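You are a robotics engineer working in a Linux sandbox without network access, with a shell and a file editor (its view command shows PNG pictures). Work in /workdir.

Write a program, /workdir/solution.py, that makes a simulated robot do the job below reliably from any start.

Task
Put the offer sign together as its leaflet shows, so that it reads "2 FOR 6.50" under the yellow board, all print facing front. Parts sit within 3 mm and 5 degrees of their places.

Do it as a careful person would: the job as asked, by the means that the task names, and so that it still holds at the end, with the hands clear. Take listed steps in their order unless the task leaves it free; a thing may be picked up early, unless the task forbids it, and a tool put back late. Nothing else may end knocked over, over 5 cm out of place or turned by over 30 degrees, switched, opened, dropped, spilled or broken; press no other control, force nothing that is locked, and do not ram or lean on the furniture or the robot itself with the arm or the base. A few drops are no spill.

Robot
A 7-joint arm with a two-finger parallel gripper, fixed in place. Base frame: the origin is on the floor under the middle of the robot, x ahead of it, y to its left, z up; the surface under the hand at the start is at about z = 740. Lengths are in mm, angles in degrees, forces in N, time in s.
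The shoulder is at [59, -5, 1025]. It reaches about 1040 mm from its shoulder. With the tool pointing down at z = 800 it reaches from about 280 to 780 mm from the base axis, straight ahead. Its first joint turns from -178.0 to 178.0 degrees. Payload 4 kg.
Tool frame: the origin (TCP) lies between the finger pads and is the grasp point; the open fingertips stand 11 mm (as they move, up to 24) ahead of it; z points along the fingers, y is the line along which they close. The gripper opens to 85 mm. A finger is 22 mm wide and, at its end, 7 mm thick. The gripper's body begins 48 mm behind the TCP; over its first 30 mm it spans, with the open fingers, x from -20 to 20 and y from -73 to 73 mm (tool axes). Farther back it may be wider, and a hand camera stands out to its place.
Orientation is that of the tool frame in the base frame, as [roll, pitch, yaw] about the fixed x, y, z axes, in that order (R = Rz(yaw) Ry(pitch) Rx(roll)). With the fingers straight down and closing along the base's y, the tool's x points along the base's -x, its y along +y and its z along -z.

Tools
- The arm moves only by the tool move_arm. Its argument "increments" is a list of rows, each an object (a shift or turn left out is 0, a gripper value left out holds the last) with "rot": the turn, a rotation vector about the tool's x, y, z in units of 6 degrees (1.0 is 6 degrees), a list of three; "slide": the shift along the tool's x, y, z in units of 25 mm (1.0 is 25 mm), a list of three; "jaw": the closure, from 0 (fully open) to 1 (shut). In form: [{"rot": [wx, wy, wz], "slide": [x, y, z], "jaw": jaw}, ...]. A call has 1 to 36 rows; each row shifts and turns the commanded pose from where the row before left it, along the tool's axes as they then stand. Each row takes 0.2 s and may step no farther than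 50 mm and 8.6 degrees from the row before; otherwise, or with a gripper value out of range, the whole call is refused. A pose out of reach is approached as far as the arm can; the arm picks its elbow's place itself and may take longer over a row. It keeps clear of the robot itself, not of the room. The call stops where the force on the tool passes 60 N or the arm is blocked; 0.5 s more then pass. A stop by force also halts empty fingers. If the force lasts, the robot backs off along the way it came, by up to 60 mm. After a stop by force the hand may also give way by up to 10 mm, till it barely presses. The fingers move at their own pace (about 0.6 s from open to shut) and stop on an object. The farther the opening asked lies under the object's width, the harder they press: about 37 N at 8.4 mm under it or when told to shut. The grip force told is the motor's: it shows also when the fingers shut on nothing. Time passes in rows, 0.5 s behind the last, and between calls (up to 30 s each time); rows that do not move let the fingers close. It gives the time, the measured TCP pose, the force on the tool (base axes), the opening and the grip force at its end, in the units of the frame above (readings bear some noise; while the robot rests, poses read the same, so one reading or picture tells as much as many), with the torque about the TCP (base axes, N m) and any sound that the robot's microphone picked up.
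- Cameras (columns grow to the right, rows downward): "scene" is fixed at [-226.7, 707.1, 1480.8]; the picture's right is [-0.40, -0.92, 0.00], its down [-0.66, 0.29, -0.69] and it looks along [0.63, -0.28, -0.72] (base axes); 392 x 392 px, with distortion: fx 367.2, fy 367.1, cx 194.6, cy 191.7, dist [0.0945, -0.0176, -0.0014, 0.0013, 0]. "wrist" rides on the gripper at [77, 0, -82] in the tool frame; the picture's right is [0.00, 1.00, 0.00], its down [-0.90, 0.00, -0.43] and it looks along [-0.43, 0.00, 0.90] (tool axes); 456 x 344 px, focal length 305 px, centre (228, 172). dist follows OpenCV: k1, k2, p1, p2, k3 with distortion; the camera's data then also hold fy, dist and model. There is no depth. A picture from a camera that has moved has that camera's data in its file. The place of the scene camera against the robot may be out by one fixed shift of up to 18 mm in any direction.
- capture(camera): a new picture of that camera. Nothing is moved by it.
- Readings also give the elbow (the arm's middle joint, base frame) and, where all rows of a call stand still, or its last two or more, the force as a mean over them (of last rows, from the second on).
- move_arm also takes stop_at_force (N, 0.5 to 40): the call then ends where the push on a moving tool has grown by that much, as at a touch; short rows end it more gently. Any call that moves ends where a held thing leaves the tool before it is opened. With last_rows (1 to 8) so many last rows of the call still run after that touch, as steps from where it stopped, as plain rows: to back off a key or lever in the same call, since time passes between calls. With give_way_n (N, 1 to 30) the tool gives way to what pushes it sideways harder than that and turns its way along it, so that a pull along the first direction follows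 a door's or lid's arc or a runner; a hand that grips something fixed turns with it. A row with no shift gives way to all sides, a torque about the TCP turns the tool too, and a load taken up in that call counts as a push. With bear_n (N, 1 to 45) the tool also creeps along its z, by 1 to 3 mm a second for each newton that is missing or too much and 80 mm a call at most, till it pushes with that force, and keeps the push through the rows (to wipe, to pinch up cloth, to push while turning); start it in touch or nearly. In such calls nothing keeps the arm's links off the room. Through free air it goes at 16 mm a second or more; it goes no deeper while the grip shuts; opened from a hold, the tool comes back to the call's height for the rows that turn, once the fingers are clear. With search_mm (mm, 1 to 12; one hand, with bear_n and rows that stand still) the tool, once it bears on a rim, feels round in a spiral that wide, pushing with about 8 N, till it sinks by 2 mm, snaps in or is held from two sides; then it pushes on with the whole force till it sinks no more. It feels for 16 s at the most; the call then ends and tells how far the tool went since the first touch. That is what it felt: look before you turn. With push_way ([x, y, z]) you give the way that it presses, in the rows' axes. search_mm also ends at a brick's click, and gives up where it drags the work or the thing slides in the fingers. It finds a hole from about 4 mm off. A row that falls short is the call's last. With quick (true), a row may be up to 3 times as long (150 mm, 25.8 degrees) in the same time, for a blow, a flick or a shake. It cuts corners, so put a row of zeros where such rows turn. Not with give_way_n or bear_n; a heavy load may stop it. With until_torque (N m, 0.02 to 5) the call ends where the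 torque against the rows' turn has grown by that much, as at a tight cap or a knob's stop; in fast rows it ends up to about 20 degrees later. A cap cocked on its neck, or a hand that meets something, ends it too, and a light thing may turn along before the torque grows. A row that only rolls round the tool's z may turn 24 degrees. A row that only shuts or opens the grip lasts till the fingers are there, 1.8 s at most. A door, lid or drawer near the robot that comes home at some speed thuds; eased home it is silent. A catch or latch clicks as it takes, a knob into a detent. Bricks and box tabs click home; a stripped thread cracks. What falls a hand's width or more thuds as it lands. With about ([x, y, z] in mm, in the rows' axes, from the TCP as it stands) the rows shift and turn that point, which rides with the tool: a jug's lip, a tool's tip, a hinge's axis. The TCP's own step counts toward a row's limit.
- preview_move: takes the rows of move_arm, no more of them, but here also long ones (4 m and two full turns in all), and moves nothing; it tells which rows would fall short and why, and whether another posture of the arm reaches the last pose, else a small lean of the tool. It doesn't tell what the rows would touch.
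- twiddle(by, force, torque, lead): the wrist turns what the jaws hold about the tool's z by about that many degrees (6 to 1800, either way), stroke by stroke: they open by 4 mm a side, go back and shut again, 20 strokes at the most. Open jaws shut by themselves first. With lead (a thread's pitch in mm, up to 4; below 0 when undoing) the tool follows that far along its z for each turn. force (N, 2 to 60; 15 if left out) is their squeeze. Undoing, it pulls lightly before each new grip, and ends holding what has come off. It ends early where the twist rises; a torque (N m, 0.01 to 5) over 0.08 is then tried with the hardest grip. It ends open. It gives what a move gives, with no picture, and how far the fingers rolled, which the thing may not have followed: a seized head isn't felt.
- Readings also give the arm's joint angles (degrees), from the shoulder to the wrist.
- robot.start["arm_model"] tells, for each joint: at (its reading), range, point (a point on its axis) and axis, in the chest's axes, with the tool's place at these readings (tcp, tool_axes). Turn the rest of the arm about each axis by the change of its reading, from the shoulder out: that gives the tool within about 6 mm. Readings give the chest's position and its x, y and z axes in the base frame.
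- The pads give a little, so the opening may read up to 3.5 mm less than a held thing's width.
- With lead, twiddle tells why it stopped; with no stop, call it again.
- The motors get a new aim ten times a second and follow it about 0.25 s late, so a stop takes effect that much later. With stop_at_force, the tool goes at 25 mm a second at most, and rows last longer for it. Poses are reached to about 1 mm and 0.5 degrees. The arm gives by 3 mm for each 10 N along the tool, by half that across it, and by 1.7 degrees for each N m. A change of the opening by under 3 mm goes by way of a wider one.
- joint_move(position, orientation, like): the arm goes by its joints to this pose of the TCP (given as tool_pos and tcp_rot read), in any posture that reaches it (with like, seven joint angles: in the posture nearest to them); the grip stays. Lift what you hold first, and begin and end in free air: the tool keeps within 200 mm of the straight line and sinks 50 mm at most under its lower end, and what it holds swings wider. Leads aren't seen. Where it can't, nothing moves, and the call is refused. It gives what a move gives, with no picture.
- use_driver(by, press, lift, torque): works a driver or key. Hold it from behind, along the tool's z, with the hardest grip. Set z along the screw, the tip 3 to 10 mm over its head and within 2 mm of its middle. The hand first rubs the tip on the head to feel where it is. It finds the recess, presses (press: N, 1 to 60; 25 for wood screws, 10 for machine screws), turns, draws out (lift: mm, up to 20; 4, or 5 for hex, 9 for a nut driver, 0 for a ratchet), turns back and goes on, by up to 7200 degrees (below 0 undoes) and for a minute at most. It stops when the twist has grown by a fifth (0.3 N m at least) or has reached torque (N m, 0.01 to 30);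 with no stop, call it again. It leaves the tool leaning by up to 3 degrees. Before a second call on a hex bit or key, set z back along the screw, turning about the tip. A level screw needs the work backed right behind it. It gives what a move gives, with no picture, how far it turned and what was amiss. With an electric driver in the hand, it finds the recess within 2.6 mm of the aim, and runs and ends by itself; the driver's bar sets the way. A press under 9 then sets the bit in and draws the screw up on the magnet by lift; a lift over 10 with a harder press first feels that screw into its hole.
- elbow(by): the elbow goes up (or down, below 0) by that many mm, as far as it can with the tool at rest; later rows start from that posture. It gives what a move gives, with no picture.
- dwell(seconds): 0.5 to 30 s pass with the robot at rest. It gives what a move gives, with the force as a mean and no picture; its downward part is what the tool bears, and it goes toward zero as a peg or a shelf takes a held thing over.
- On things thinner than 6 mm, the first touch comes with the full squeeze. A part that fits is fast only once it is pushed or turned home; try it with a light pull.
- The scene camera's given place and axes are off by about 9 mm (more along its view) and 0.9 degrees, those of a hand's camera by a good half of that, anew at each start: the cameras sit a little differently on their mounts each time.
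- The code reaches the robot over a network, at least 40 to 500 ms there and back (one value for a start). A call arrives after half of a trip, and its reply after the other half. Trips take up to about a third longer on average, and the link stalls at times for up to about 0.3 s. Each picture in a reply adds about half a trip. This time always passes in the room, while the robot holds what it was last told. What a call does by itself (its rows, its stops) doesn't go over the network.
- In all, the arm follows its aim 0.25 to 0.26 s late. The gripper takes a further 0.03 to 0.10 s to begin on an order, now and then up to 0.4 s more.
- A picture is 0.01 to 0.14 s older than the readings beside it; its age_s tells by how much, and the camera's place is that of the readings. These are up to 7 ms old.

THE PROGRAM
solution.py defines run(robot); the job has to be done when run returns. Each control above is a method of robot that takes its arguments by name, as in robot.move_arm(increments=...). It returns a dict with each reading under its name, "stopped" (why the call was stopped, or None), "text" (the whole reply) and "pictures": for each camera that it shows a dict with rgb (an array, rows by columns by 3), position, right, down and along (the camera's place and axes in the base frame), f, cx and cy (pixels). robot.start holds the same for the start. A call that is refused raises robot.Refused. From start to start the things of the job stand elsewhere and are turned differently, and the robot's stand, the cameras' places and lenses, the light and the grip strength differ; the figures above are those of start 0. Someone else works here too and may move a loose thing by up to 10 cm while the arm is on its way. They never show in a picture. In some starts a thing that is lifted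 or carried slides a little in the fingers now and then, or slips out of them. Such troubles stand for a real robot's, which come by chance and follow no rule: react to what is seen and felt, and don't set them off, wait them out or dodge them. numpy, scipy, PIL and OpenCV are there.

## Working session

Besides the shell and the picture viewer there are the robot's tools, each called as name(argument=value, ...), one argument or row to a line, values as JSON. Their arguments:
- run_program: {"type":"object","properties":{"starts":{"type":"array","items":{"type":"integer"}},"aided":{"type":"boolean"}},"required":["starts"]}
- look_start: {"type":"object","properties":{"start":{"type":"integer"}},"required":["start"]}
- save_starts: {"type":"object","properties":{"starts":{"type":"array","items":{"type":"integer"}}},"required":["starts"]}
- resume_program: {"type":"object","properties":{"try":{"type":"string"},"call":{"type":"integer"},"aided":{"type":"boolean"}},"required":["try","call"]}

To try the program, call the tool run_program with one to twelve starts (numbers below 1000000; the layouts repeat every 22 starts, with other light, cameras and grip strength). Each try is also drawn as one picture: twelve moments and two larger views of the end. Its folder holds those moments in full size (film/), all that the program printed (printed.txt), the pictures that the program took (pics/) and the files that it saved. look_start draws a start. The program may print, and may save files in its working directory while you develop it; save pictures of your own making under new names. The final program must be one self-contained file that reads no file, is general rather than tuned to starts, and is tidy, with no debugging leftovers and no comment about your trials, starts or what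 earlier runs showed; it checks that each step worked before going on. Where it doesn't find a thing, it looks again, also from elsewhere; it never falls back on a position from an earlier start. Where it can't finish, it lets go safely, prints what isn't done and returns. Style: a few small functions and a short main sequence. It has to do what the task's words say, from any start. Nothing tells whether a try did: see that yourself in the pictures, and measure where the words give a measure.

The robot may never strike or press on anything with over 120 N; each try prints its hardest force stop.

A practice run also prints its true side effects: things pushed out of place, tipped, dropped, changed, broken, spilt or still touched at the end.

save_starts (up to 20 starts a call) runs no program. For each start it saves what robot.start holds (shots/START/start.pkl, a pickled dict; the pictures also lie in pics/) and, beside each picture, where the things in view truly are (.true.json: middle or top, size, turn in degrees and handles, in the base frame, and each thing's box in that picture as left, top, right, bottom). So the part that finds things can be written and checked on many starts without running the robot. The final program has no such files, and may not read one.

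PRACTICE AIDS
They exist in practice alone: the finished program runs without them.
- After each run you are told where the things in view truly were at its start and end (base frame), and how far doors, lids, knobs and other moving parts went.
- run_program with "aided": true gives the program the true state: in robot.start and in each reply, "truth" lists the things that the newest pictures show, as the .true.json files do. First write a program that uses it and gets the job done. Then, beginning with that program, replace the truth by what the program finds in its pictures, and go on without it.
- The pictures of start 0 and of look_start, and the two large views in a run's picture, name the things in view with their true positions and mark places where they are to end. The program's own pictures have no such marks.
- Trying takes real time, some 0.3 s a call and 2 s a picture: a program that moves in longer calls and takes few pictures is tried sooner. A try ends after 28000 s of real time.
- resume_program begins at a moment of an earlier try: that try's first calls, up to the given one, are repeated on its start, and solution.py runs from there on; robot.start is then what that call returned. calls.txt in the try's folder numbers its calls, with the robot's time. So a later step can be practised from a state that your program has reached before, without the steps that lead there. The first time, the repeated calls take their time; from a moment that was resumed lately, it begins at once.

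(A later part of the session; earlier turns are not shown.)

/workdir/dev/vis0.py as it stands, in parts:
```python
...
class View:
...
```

run_program(
  starts=[22,25,8,14,16,42,57,59],
)

```text
start 22: the program ran to its end; ended at 16 s after 6 calls; force stops 0; side effects: none; picture: runs/010_start22/film.png
truly, at the start (base frame, mm): sign foot middle [332.0, 477.0, 771.0], turned -47.0 degrees; figure two block middle [219.0, 327.0, 765.0], turned -30.0 degrees; word block middle [214.0, 633.0, 765.0], turned 27.0 degrees; figure six block middle [576.0, 226.0, 765.0], turned -29.0 degrees; figure five block middle [445.0, 593.0, 765.0], turned 152.0 degrees; figure zero block middle [317.0, 328.0, 765.0], turned -178.0 degrees; end piece middle [99.0, 563.0, 765.0], turned -49.0 degrees; grooved post middle [556.0, 491.0, 798.0], turned -136.0 degrees; grooved post middle [592.0, 454.0, 798.0], turned -136.0 degrees; offer board middle [432.0, 512.0, 785.0], turned -44.0 degrees; pen carton middle [559.0, 99.0, 749.0], turned 44.0 degrees; figure three block middle [483.0, 281.0, 765.0], turned -40.0 degrees; brown mailer left inner wall middle [654.0, 47.0, 741.0], turned to 0.0 degrees (shut 90.0, open 0.0); index tab carton middle [672.0, 205.0, 749.0], turned 49.0 degrees; brown mailer left wall top middle [677.0, 23.0, 741.0], turned to 0.0 degrees (shut 90.0, open 0.0); brown mailer left front ear middle [650.0, -67.0, 741.0], turned to -0.0 degrees (shut 90.0, open 0.0)
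truly, at the end (base frame, mm): sign foot middle [332.0, 477.0, 771.0], turned -47.0 degrees; figure two block middle [219.0, 327.0, 765.0], turned -30.0 degrees; word block middle [214.0, 633.0, 765.0], turned 27.0 degrees; figure six block middle [576.0, 226.0, 765.0], turned -29.0 degrees; figure five block middle [445.0, 593.0, 765.0], turned 152.0 degrees; figure zero block middle [317.0, 328.0, 765.0], turned -178.0 degrees; end piece middle [99.0, 563.0, 765.0], turned -49.0 degrees; grooved post middle [556.0, 491.0, 798.0], turned -136.0 degrees; grooved post middle [592.0, 454.0, 798.0], turned -136.0 degrees; offer board middle [432.0, 512.0, 785.0], turned -44.0 degrees; figure eight block middle [158.0, 430.0, 765.0], turned -50.0 degrees
truly, parts that move: brown mailer left inner wall turns from 90 (shut) to 0 (open) degrees: 0 at the start, 0 to 0 on the way, 0 at the end; brown mailer left wall top turns from 90 (shut) to 0 (open) degrees: 0 at the start, 0 to 0 on the way, 0 at the end; brown mailer left front ear turns from 90 (shut) to 0 (open) degrees: -0 at the start, -0 to -0 on the way, -0 at the end

start 25: the program crashed; ended at 9 s after 5 calls; force stops 0; side effects: none; picture: runs/010_start25/film.png
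truly, at the start (base frame, mm): sign foot middle [425.0, 430.0, 771.0], turned -47.0 degrees; figure two block middle [192.0, 613.0, 765.0], turned -27.0 degrees; word block middle [275.0, 682.0, 765.0], turned -108.0 degrees; figure six block middle [463.0, 262.0, 765.0], turned -119.0 degrees; figure five block middle [276.0, 552.0, 765.0], turned -135.0 degrees; figure zero block middle [202.0, 534.0, 765.0], turned 67.0 degrees; end piece middle [393.0, 654.0, 765.0], turned -136.0 degrees; grooved post middle [649.0, 400.0, 798.0], turned -133.0 degrees; grooved post middle [687.0, 364.0, 798.0], turned -133.0 degrees; offer board middle [491.0, 530.0, 785.0], turned -66.0 degrees; figure eight block middle [264.0, 465.0, 765.0], turned -50.0 degrees; card holder middle [490.0, 530.0, 751.0], turned -66.0 degrees; figure three block middle [589.0, 316.0, 765.0], turned -40.0 degrees; post holder middle [668.0, 382.0, 755.0], turned -43.0 degrees
truly, at the end (base frame, mm): sign foot middle [425.0, 430.0, 771.0], turned -47.0 degrees; figure two block middle [192.0, 613.0, 765.0], turned -27.0 degrees; word block middle [275.0, 682.0, 765.0], turned -108.0 degrees; figure six block middle [463.0, 262.0, 765.0], turned -119.0 degrees; figure five block middle [276.0, 552.0, 765.0], turned -135.0 degrees; figure zero block middle [202.0, 534.0, 765.0], turned 67.0 degrees; end piece middle [393.0, 654.0, 765.0], turned -136.0 degrees; grooved post middle [649.0, 400.0, 798.0], turned -133.0 degrees; grooved post middle [687.0, 364.0, 798.0], turned -133.0 degrees; offer board middle [491.0, 530.0, 785.0], turned -66.0 degrees; figure three block middle [589.0, 316.0, 765.0], turned -40.0 degrees
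Traceback (most recent call last):
  File "solution.py", line 74, in run
    a.last=robot.joint_move(position=p.tolist(),orientation=Rot.from_matrix(R).as_euler('xyz',degrees=True).tolist(),like=q.tolist()); a.sync()
           ~~~~~~~~~~~~~~~~^^^^^^^^^^^^^^^^^^^^^^^^^^^^^^^^^^^^^^^^^^^^^^^^^^^^^^^^^^^^^^^^^^^^^^^^^^^^^^^^^^^^^^^^^^^^^^^^^^^^^^^^^^
Refused: it found no way there; nothing moved

start 8: the program ran to its end; ended at 13 s after 6 calls; force stops 0; side effects: none; picture: runs/010_start8/film.png
truly, at the start (base frame, mm): sign foot middle [329.0, 315.0, 771.0], turned 140.0 degrees; figure two block middle [523.0, 87.0, 765.0], turned -165.0 degrees; word block middle [195.0, 530.0, 765.0], turned -166.0 degrees; figure six block middle [205.0, 262.0, 765.0], turned 161.0 degrees; figure five block middle [368.0, 609.0, 765.0], turned -134.0 degrees; figure zero block middle [125.0, 476.0, 765.0], turned 34.0 degrees; end piece middle [397.0, 372.0, 765.0], turned -82.0 degrees; grooved post middle [563.0, 270.0, 798.0], turned -166.0 degrees; grooved post middle [575.0, 219.0, 798.0], turned -166.0 degrees; offer board middle [407.0, 478.0, 785.0], turned -45.0 degrees; card holder middle [407.0, 477.0, 751.0], turned -45.0 degrees; figure eight block middle [158.0, 359.0, 765.0], turned -50.0 degrees; figure three block middle [482.0, 210.0, 765.0], turned -40.0 degrees; post holder middle [569.0, 244.0, 755.0], turned -76.0 degrees; sign leaflet middle [586.0, 633.0, 873.0], turned -49.0 degrees
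truly, at the end (base frame, mm): sign foot middle [329.0, 315.0, 771.0], turned 140.0 degrees; figure two block middle [523.0, 87.0, 765.0], turned -165.0 degrees; word block middle [195.0, 530.0, 765.0], turned -166.0 degrees; figure six block middle [205.0, 262.0, 765.0], turned 161.0 degrees; figure five block middle [368.0, 609.0, 765.0], turned -134.0 degrees; figure zero block middle [125.0, 476.0, 765.0], turned 34.0 degrees; end piece middle [397.0, 372.0, 765.0], turned -82.0 degrees; grooved post middle [563.0, 270.0, 798.0], turned -166.0 degrees; grooved post middle [575.0, 219.0, 798.0], turned -166.0 degrees; offer board middle [407.0, 478.0, 785.0], turned -45.0 degrees; figure eight block middle [158.0, 359.0, 765.0], turned -50.0 degrees

start 14: the program crashed; ended at 11 s after 5 calls; force stops 0; side effects: none; picture: runs/010_start14/film.png
truly, at the start (base frame, mm): sign foot middle [243.0, 586.0, 771.0], turned 126.0 degrees; figure two block middle [451.0, 306.0, 765.0], turned -116.0 degrees; word block middle [236.0, 421.0, 765.0], turned 22.0 degrees; figure six block middle [341.0, 325.0, 765.0], turned -34.0 degrees; figure five block middle [18.0, 660.0, 765.0], turned 113.0 degrees; figure zero block middle [83.0, 697.0, 765.0], turned 148.0 degrees; end piece middle [209.0, 821.0, 765.0], turned 32.0 degrees; grooved post middle [473.0, 499.0, 798.0], turned -111.0 degrees; grooved post middle [521.0, 480.0, 798.0], turned -111.0 degrees; offer board middle [381.0, 683.0, 785.0], turned -56.0 degrees; figure three block middle [447.0, 387.0, 765.0], turned -40.0 degrees; pen carton middle [523.0, 205.0, 749.0], turned 44.0 degrees; post holder middle [497.0, 490.0, 755.0], turned -21.0 degrees; index tab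 carton middle [636.0, 311.0, 749.0], turned 49.0 degrees; brown mailer left inner wall middle [618.0, 153.0, 741.0], turned to 0.0 degrees (shut 90.0, open 0.0); figure eight block middle [122.0, 536.0, 765.0], turned -50.0 degrees
truly, at the end (base frame, mm): sign foot middle [243.0, 586.0, 771.0], turned 126.0 degrees; figure two block middle [451.0, 306.0, 765.0], turned -116.0 degrees; word block middle [236.0, 421.0, 765.0], turned 22.0 degrees; figure six block middle [341.0, 325.0, 765.0], turned -34.0 degrees; figure five block middle [18.0, 660.0, 765.0], turned 113.0 degrees; figure zero block middle [83.0, 697.0, 765.0], turned 148.0 degrees; end piece middle [209.0, 821.0, 765.0], turned 32.0 degrees; grooved post middle [473.0, 499.0, 798.0], turned -111.0 degrees; grooved post middle [521.0, 480.0, 798.0], turned -111.0 degrees; offer board middle [381.0, 683.0, 785.0], turned -56.0 degrees; pen carton middle [523.0, 205.0, 749.0], turned 44.0 degrees; figure three block middle [447.0, 387.0, 765.0], turned -40.0 degrees
truly, parts that move: brown mailer left inner wall turns from 90 (shut) to 0 (open) degrees: 0 at the start, 0 to 0 on the way, 0 at the end
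Traceback (most recent call last):
  File "solution.py", line 74, in run
    a.last=robot.joint_move(position=p.tolist(),orientation=Rot.from_matrix(R).as_euler('xyz',degrees=True).tolist(),like=q.tolist()); a.sync()
           ~~~~~~~~~~~~~~~~^^^^^^^^^^^^^^^^^^^^^^^^^^^^^^^^^^^^^^^^^^^^^^^^^^^^^^^^^^^^^^^^^^^^^^^^^^^^^^^^^^^^^^^^^^^^^^^^^^^^^^^^^^
Refused: it found no way there; nothing moved

start 16: the program ran to its end; ended at 14 s after 6 calls; force stops 0; side effects: none; picture: runs/010_start16/film.png
truly, at the start (base frame, mm): sign foot middle [260.0, -507.0, 771.0], turned -139.0 degrees; figure two block middle [69.0, -536.0, 765.0], turned 44.0 degrees; word block middle [22.0, -634.0, 765.0], turned 145.0 degrees; figure six block middle [-103.0, -667.0, 765.0], turned -117.0 degrees; figure five block middle [480.0, -462.0, 765.0], turned 129.0 degrees; figure zero block middle [552.0, -415.0, 765.0], turned 102.0 degrees; end piece middle [156.0, -488.0, 765.0], turned 112.0 degrees; grooved post middle [193.0, -718.0, 798.0], turned 107.0 degrees; grooved post middle [144.0, -734.0, 798.0], turned 107.0 degrees; offer board middle [345.0, -593.0, 785.0], turned -120.0 degrees; figure eight block middle [218.0, -370.0, 765.0], turned -140.0 degrees
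truly, at the end (base frame, mm): sign foot middle [260.0, -507.0, 771.0], turned -139.0 degrees; figure two block middle [69.0, -536.0, 765.0], turned 44.0 degrees; word block middle [22.0, -634.0, 765.0], turned 145.0 degrees; figure six block middle [-103.0, -667.0, 765.0], turned -117.0 degrees; figure five block middle [480.0, -462.0, 765.0], turned 129.0 degrees; figure zero block middle [552.0, -415.0, 765.0], turned 102.0 degrees; end piece middle [156.0, -488.0, 765.0], turned 112.0 degrees; grooved post middle [193.0, -718.0, 798.0], turned 107.0 degrees; grooved post middle [144.0, -734.0, 798.0], turned 107.0 degrees; offer board middle [345.0, -593.0, 785.0], turned -120.0 degrees

start 42: the program crashed; ended at 11 s after 5 calls; force stops 0; side effects: none; picture: runs/010_start42/film.png
truly, at the start (base frame, mm): sign foot middle [280.0, 463.0, 771.0], turned -44.0 degrees; figure two block middle [174.0, 308.0, 765.0], turned 161.0 degrees; word block middle [383.0, 113.0, 765.0], turned -10.0 degrees; figure six block middle [590.0, 425.0, 765.0], turned 118.0 degrees; figure five block middle [60.0, 504.0, 765.0], turned -135.0 degrees; figure zero block middle [126.0, 656.0, 765.0], turned 27.0 degrees; end piece middle [261.0, 366.0, 765.0], turned -166.0 degrees; grooved post middle [462.0, 313.0, 798.0], turned -107.0 degrees; grooved post middle [512.0, 298.0, 798.0], turned -107.0 degrees; offer board middle [390.0, 488.0, 785.0], turned -52.0 degrees; figure eight block middle [122.0, 394.0, 765.0], turned -50.0 degrees; card holder middle [389.0, 488.0, 751.0], turned -52.0 degrees; figure three block middle [447.0, 246.0, 765.0], turned -40.0 degrees; post holder middle [487.0, 306.0, 755.0], turned -17.0 degrees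; sign leaflet middle [442.0, 690.0, 873.0], turned -51.0 degrees
truly, at the end (base frame, mm): sign foot middle [280.0, 463.0, 771.0], turned -44.0 degrees; figure two block middle [174.0, 308.0, 765.0], turned 161.0 degrees; word block middle [383.0, 113.0, 765.0], turned -10.0 degrees; figure six block middle [590.0, 425.0, 765.0], turned 118.0 degrees; figure five block middle [60.0, 504.0, 765.0], turned -135.0 degrees; figure zero block middle [126.0, 656.0, 765.0], turned 27.0 degrees; end piece middle [261.0, 366.0, 765.0], turned -166.0 degrees; grooved post middle [462.0, 313.0, 798.0], turned -107.0 degrees; grooved post middle [512.0, 298.0, 798.0], turned -107.0 degrees; offer board middle [390.0, 488.0, 785.0], turned -52.0 degrees; figure three block middle [447.0, 246.0, 765.0], turned -40.0 degrees; post holder middle [487.0, 306.0, 755.0], turned -17.0 degrees; pen carton middle [523.0, 64.0, 749.0], turned 44.0 degrees; index tab carton middle [636.0, 170.0, 749.0], turned 49.0 degrees
Traceback (most recent call last):
  File "solution.py", line 74, in run
    a.last=robot.joint_move(position=p.tolist(),orientation=Rot.from_matrix(R).as_euler('xyz',degrees=True).tolist(),like=q.tolist()); a.sync()
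           ~~~~~~~~~~~~~~~~^^^^^^^^^^^^^^^^^^^^^^^^^^^^^^^^^^^^^^^^^^^^^^^^^^^^^^^^^^^^^^^^^^^^^^^^^^^^^^^^^^^^^^^^^^^^^^^^^^^^^^^^^^
Refused: it found no way there; nothing moved

start 57: the program crashed; ended at 9 s after 5 calls; force stops 0; side effects: none; picture: runs/010_start57/film.png
truly, at the start (base frame, mm): sign foot middle [237.0, 522.0, 771.0], turned -65.0 degrees; figure two block middle [325.0, 346.0, 765.0], turned -23.0 degrees; word block middle [222.0, 325.0, 765.0], turned 44.0 degrees; figure six block middle [444.0, 266.0, 765.0], turned 150.0 degrees; figure five block middle [118.0, 658.0, 765.0], turned -11.0 degrees; figure zero block middle [123.0, 829.0, 765.0], turned 126.0 degrees; end piece middle [59.0, 758.0, 765.0], turned -132.0 degrees; grooved post middle [477.0, 503.0, 798.0], turned -125.0 degrees; grooved post middle [520.0, 473.0, 798.0], turned -125.0 degrees; offer board middle [301.0, 653.0, 785.0], turned -42.0 degrees; figure eight block middle [87.0, 500.0, 765.0], turned -50.0 degrees; card holder middle [300.0, 652.0, 751.0], turned -42.0 degrees; figure three block middle [412.0, 352.0, 765.0], turned -40.0 degrees; post holder middle [498.0, 488.0, 755.0], turned -35.0 degrees
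truly, at the end (base frame, mm): sign foot middle [237.0, 522.0, 771.0], turned -65.0 degrees; figure two block middle [325.0, 346.0, 765.0], turned -23.0 degrees; word block middle [222.0, 325.0, 765.0], turned 44.0 degrees; figure six block middle [444.0, 266.0, 765.0], turned 150.0 degrees; figure five block middle [118.0, 658.0, 765.0], turned -11.0 degrees; figure zero block middle [123.0, 829.0, 765.0], turned 126.0 degrees; end piece middle [59.0, 758.0, 765.0], turned -132.0 degrees; grooved post middle [477.0, 503.0, 798.0], turned -125.0 degrees; grooved post middle [520.0, 473.0, 798.0], turned -125.0 degrees; offer board middle [301.0, 653.0, 785.0], turned -42.0 degrees; pen carton middle [488.0, 170.0, 749.0], turned 44.0 degrees; figure three block middle [412.0, 352.0, 765.0], turned -40.0 degrees; index tab carton middle [601.0, 276.0, 749.0], turned 49.0 degrees; brown mailer left inner wall middle [583.0, 118.0, 741.0], turned to 0.0 degrees (shut 90.0, open 0.0)
truly, parts that move: brown mailer left inner wall turns from 90 (shut) to 0 (open) degrees: 0 at the start, 0 to 0 on the way, 0 at the end
Traceback (most recent call last):
  File "solution.py", line 74, in run
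    a.last=robot.joint_move(position=p.tolist(),orientation=Rot.from_matrix(R).as_euler('xyz',degrees=True).tolist(),like=q.tolist()); a.sync()
           ~~~~~~~~~~~~~~~~^^^^^^^^^^^^^^^^^^^^^^^^^^^^^^^^^^^^^^^^^^^^^^^^^^^^^^^^^^^^^^^^^^^^^^^^^^^^^^^^^^^^^^^^^^^^^^^^^^^^^^^^^^
Refused: it found no way there; nothing moved

start 59: the program crashed; ended at 12 s after 5 calls; force stops 0; side effects: none; picture: runs/010_start59/film.png
truly, at the start (base frame, mm): sign foot middle [258.0, 534.0, 771.0], turned 134.0 degrees; figure two block middle [374.0, 325.0, 765.0], turned 60.0 degrees; word block middle [432.0, 230.0, 765.0], turned 171.0 degrees; figure six block middle [349.0, 582.0, 765.0], turned -24.0 degrees; figure five block middle [230.0, 794.0, 765.0], turned 126.0 degrees; figure zero block middle [-2.0, 635.0, 765.0], turned 63.0 degrees; end piece middle [286.0, 673.0, 765.0], turned -174.0 degrees; grooved post middle [462.0, 492.0, 798.0], turned -160.0 degrees; grooved post middle [479.0, 443.0, 798.0], turned -160.0 degrees; offer board middle [393.0, 666.0, 785.0], turned -42.0 degrees; figure three block middle [447.0, 387.0, 765.0], turned -40.0 degrees; pen carton middle [523.0, 205.0, 749.0], turned 44.0 degrees; post holder middle [470.0, 468.0, 755.0], turned -70.0 degrees; brown mailer left inner wall middle [618.0, 153.0, 741.0], turned to 0.0 degrees (shut 90.0, open 0.0); index tab carton middle [636.0, 311.0, 749.0], turned 49.0 degrees; brown mailer left wall top middle [642.0, 130.0, 741.0], turned to 0.0 degrees (shut 90.0, open 0.0)
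truly, at the end (base frame, mm): sign foot middle [258.0, 534.0, 771.0], turned 134.0 degrees; figure two block middle [374.0, 325.0, 765.0], turned 60.0 degrees; word block middle [432.0, 230.0, 765.0], turned 171.0 degrees; figure six block middle [349.0, 582.0, 765.0], turned -24.0 degrees; figure five block middle [230.0, 794.0, 765.0], turned 126.0 degrees; figure zero block middle [-2.0, 635.0, 765.0], turned 63.0 degrees; end piece middle [286.0, 673.0, 765.0], turned -174.0 degrees; grooved post middle [462.0, 492.0, 798.0], turned -160.0 degrees; grooved post middle [479.0, 443.0, 798.0], turned -160.0 degrees; offer board middle [393.0, 666.0, 785.0], turned -42.0 degrees; pen carton middle [523.0, 205.0, 749.0], turned 44.0 degrees; brown mailer left inner wall middle [618.0, 153.0, 741.0], turned to 0.0 degrees (shut 90.0, open 0.0); figure three block middle [447.0, 387.0, 765.0], turned -40.0 degrees
truly, parts that move: brown mailer left inner wall turns from 90 (shut) to 0 (open) degrees: 0 at the start, 0 to 0 on the way, 0 at the end; brown mailer left wall top turns from 90 (shut) to 0 (open) degrees: 0 at the start, 0 to 0 on the way, 0 at the end
Traceback (most recent call last):
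  File "solution.py", line 74, in run
    a.last=robot.joint_move(position=p.tolist(),orientation=Rot.from_matrix(R).as_euler('xyz',degrees=True).tolist(),like=q.tolist()); a.sync()
           ~~~~~~~~~~~~~~~~^^^^^^^^^^^^^^^^^^^^^^^^^^^^^^^^^^^^^^^^^^^^^^^^^^^^^^^^^^^^^^^^^^^^^^^^^^^^^^^^^^^^^^^^^^^^^^^^^^^^^^^^^^
Refused: it found no way there; nothing moved
```

```bash
cd /workdir; ls runs; cat > dev/masks.py <<'EOF'
import sys,glob; sys.path.insert(0,'dev')
from vis0 import *
def ramp(x,a,b): return np.clip((x-a)/(b-a),0,1)
rows=[]
for R in sorted(glob.glob('runs/01[0-7]_*')):
    V=[View(pickle.load(open(f,'rb'))) for f in sorted(glob.glob(R+'/v*.pkl'))]
    v=V[0]; ref=np.median(v.img[140:260,110:350].reshape(-1,3),0); print(R,ref.round())
    v=V[len(rows)%3]
    L=np.log((v.img+8)/(ref+8)); r=L[...,0]-L[...,1]; b=L[...,2]-L[...,1]; y=L[...,1]
    red=ramp(r,.15,.5)*ramp(b,-.25,0)
    dark=np.maximum(ramp(y,-.4,-.8)*ramp(b,.03,.15),ramp(y,-.8,-1.3))*ramp(r,.3,.15)
    wood=ramp(r-b,.1,.25)*ramp(r,.45,.35)*ramp(b,-.6,-.4)*ramp(r,.03,.08)
    yel=ramp(b,-.4,-.8)*ramp(r,.3,.15)
    paper=ramp(b,.05,.12)*ramp(y,-.6,-.3)
    m=sum(k[...,None]*c for k,c in ((red,[255,0,0]),(dark,[0,0,255]),(wood,[0,200,0]),(yel,[255,255,0]),(paper,[170,170,170])))
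    rows.append(np.hstack([v.rgb,np.clip(m,0,255).astype('uint8')]))
cv2.imwrite('pics/a.png',np.vstack([np.hstack(rows[i:i+2]) for i in range(0,len(rows),2)])[...,::-1])
EOF
python3 dev/masks.py
```

```text
002_start1
004_start20
005_start0
006_start9
007_start9
008_start9
009_start15
010_start14
010_start16
010_start22
010_start25
010_start42
010_start57
010_start59
010_start8
runs/010_start14 [96. 89. 76.]
runs/010_start16 [152. 145. 130.]
runs/010_start22 [163. 141. 113.]
runs/010_start25 [104.  89.  75.]
runs/010_start42 [90. 77. 57.]
runs/010_start57 [131. 110.  92.]Traceback (most recent call last):
  File "/workdir/dev/masks.py", line 8, in <module>
    v=V[len(rows)%3]
      ~^^^^^^^^^^^^^
IndexError: list index out of range
```

View /workdir/pics/a.png

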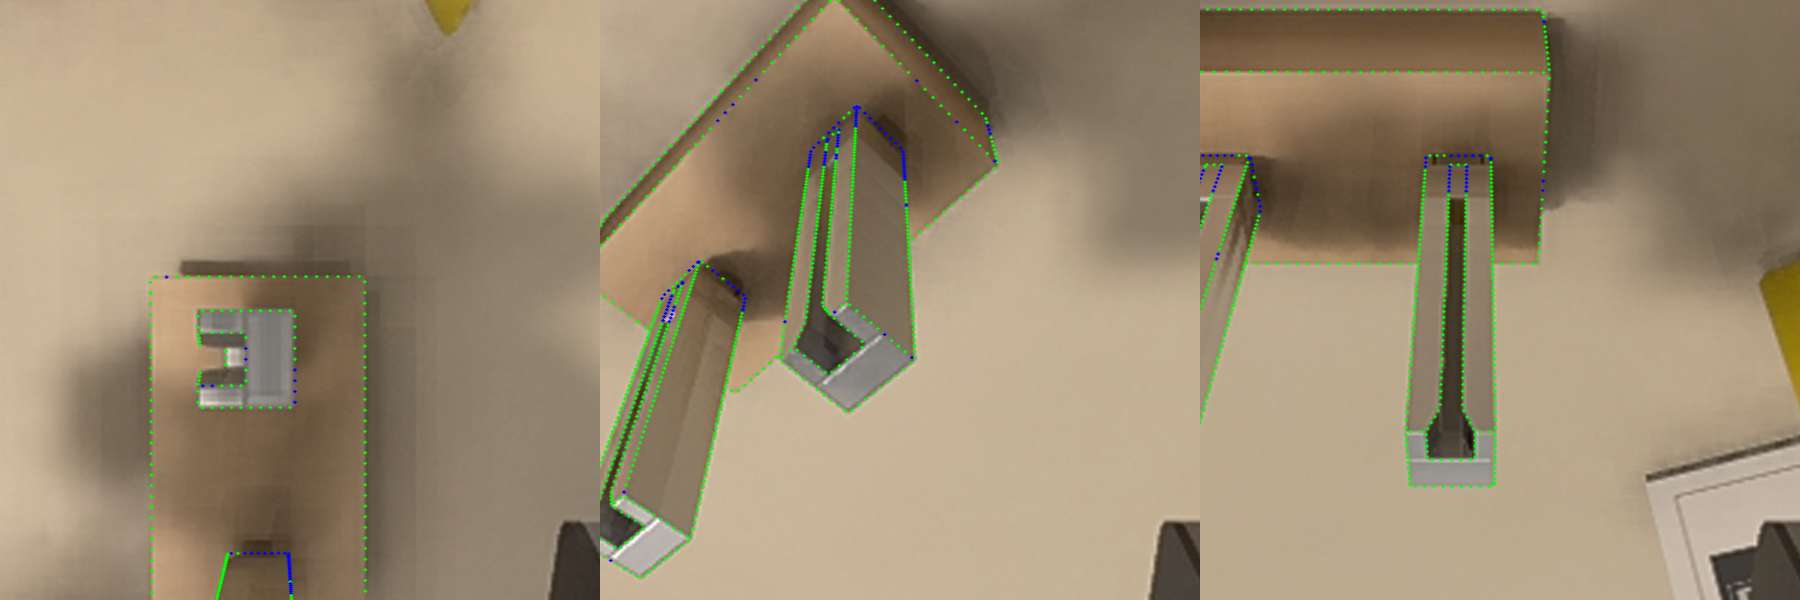

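```bash
cd /workdir; sed -i 's/v=V\[len(rows)%3\]/v=V[[0,0,2,0,1,0,0,0][len(rows)]]/' dev/masks.py; python3 dev/masks.py >/dev/null
```

```text
(no output)
```

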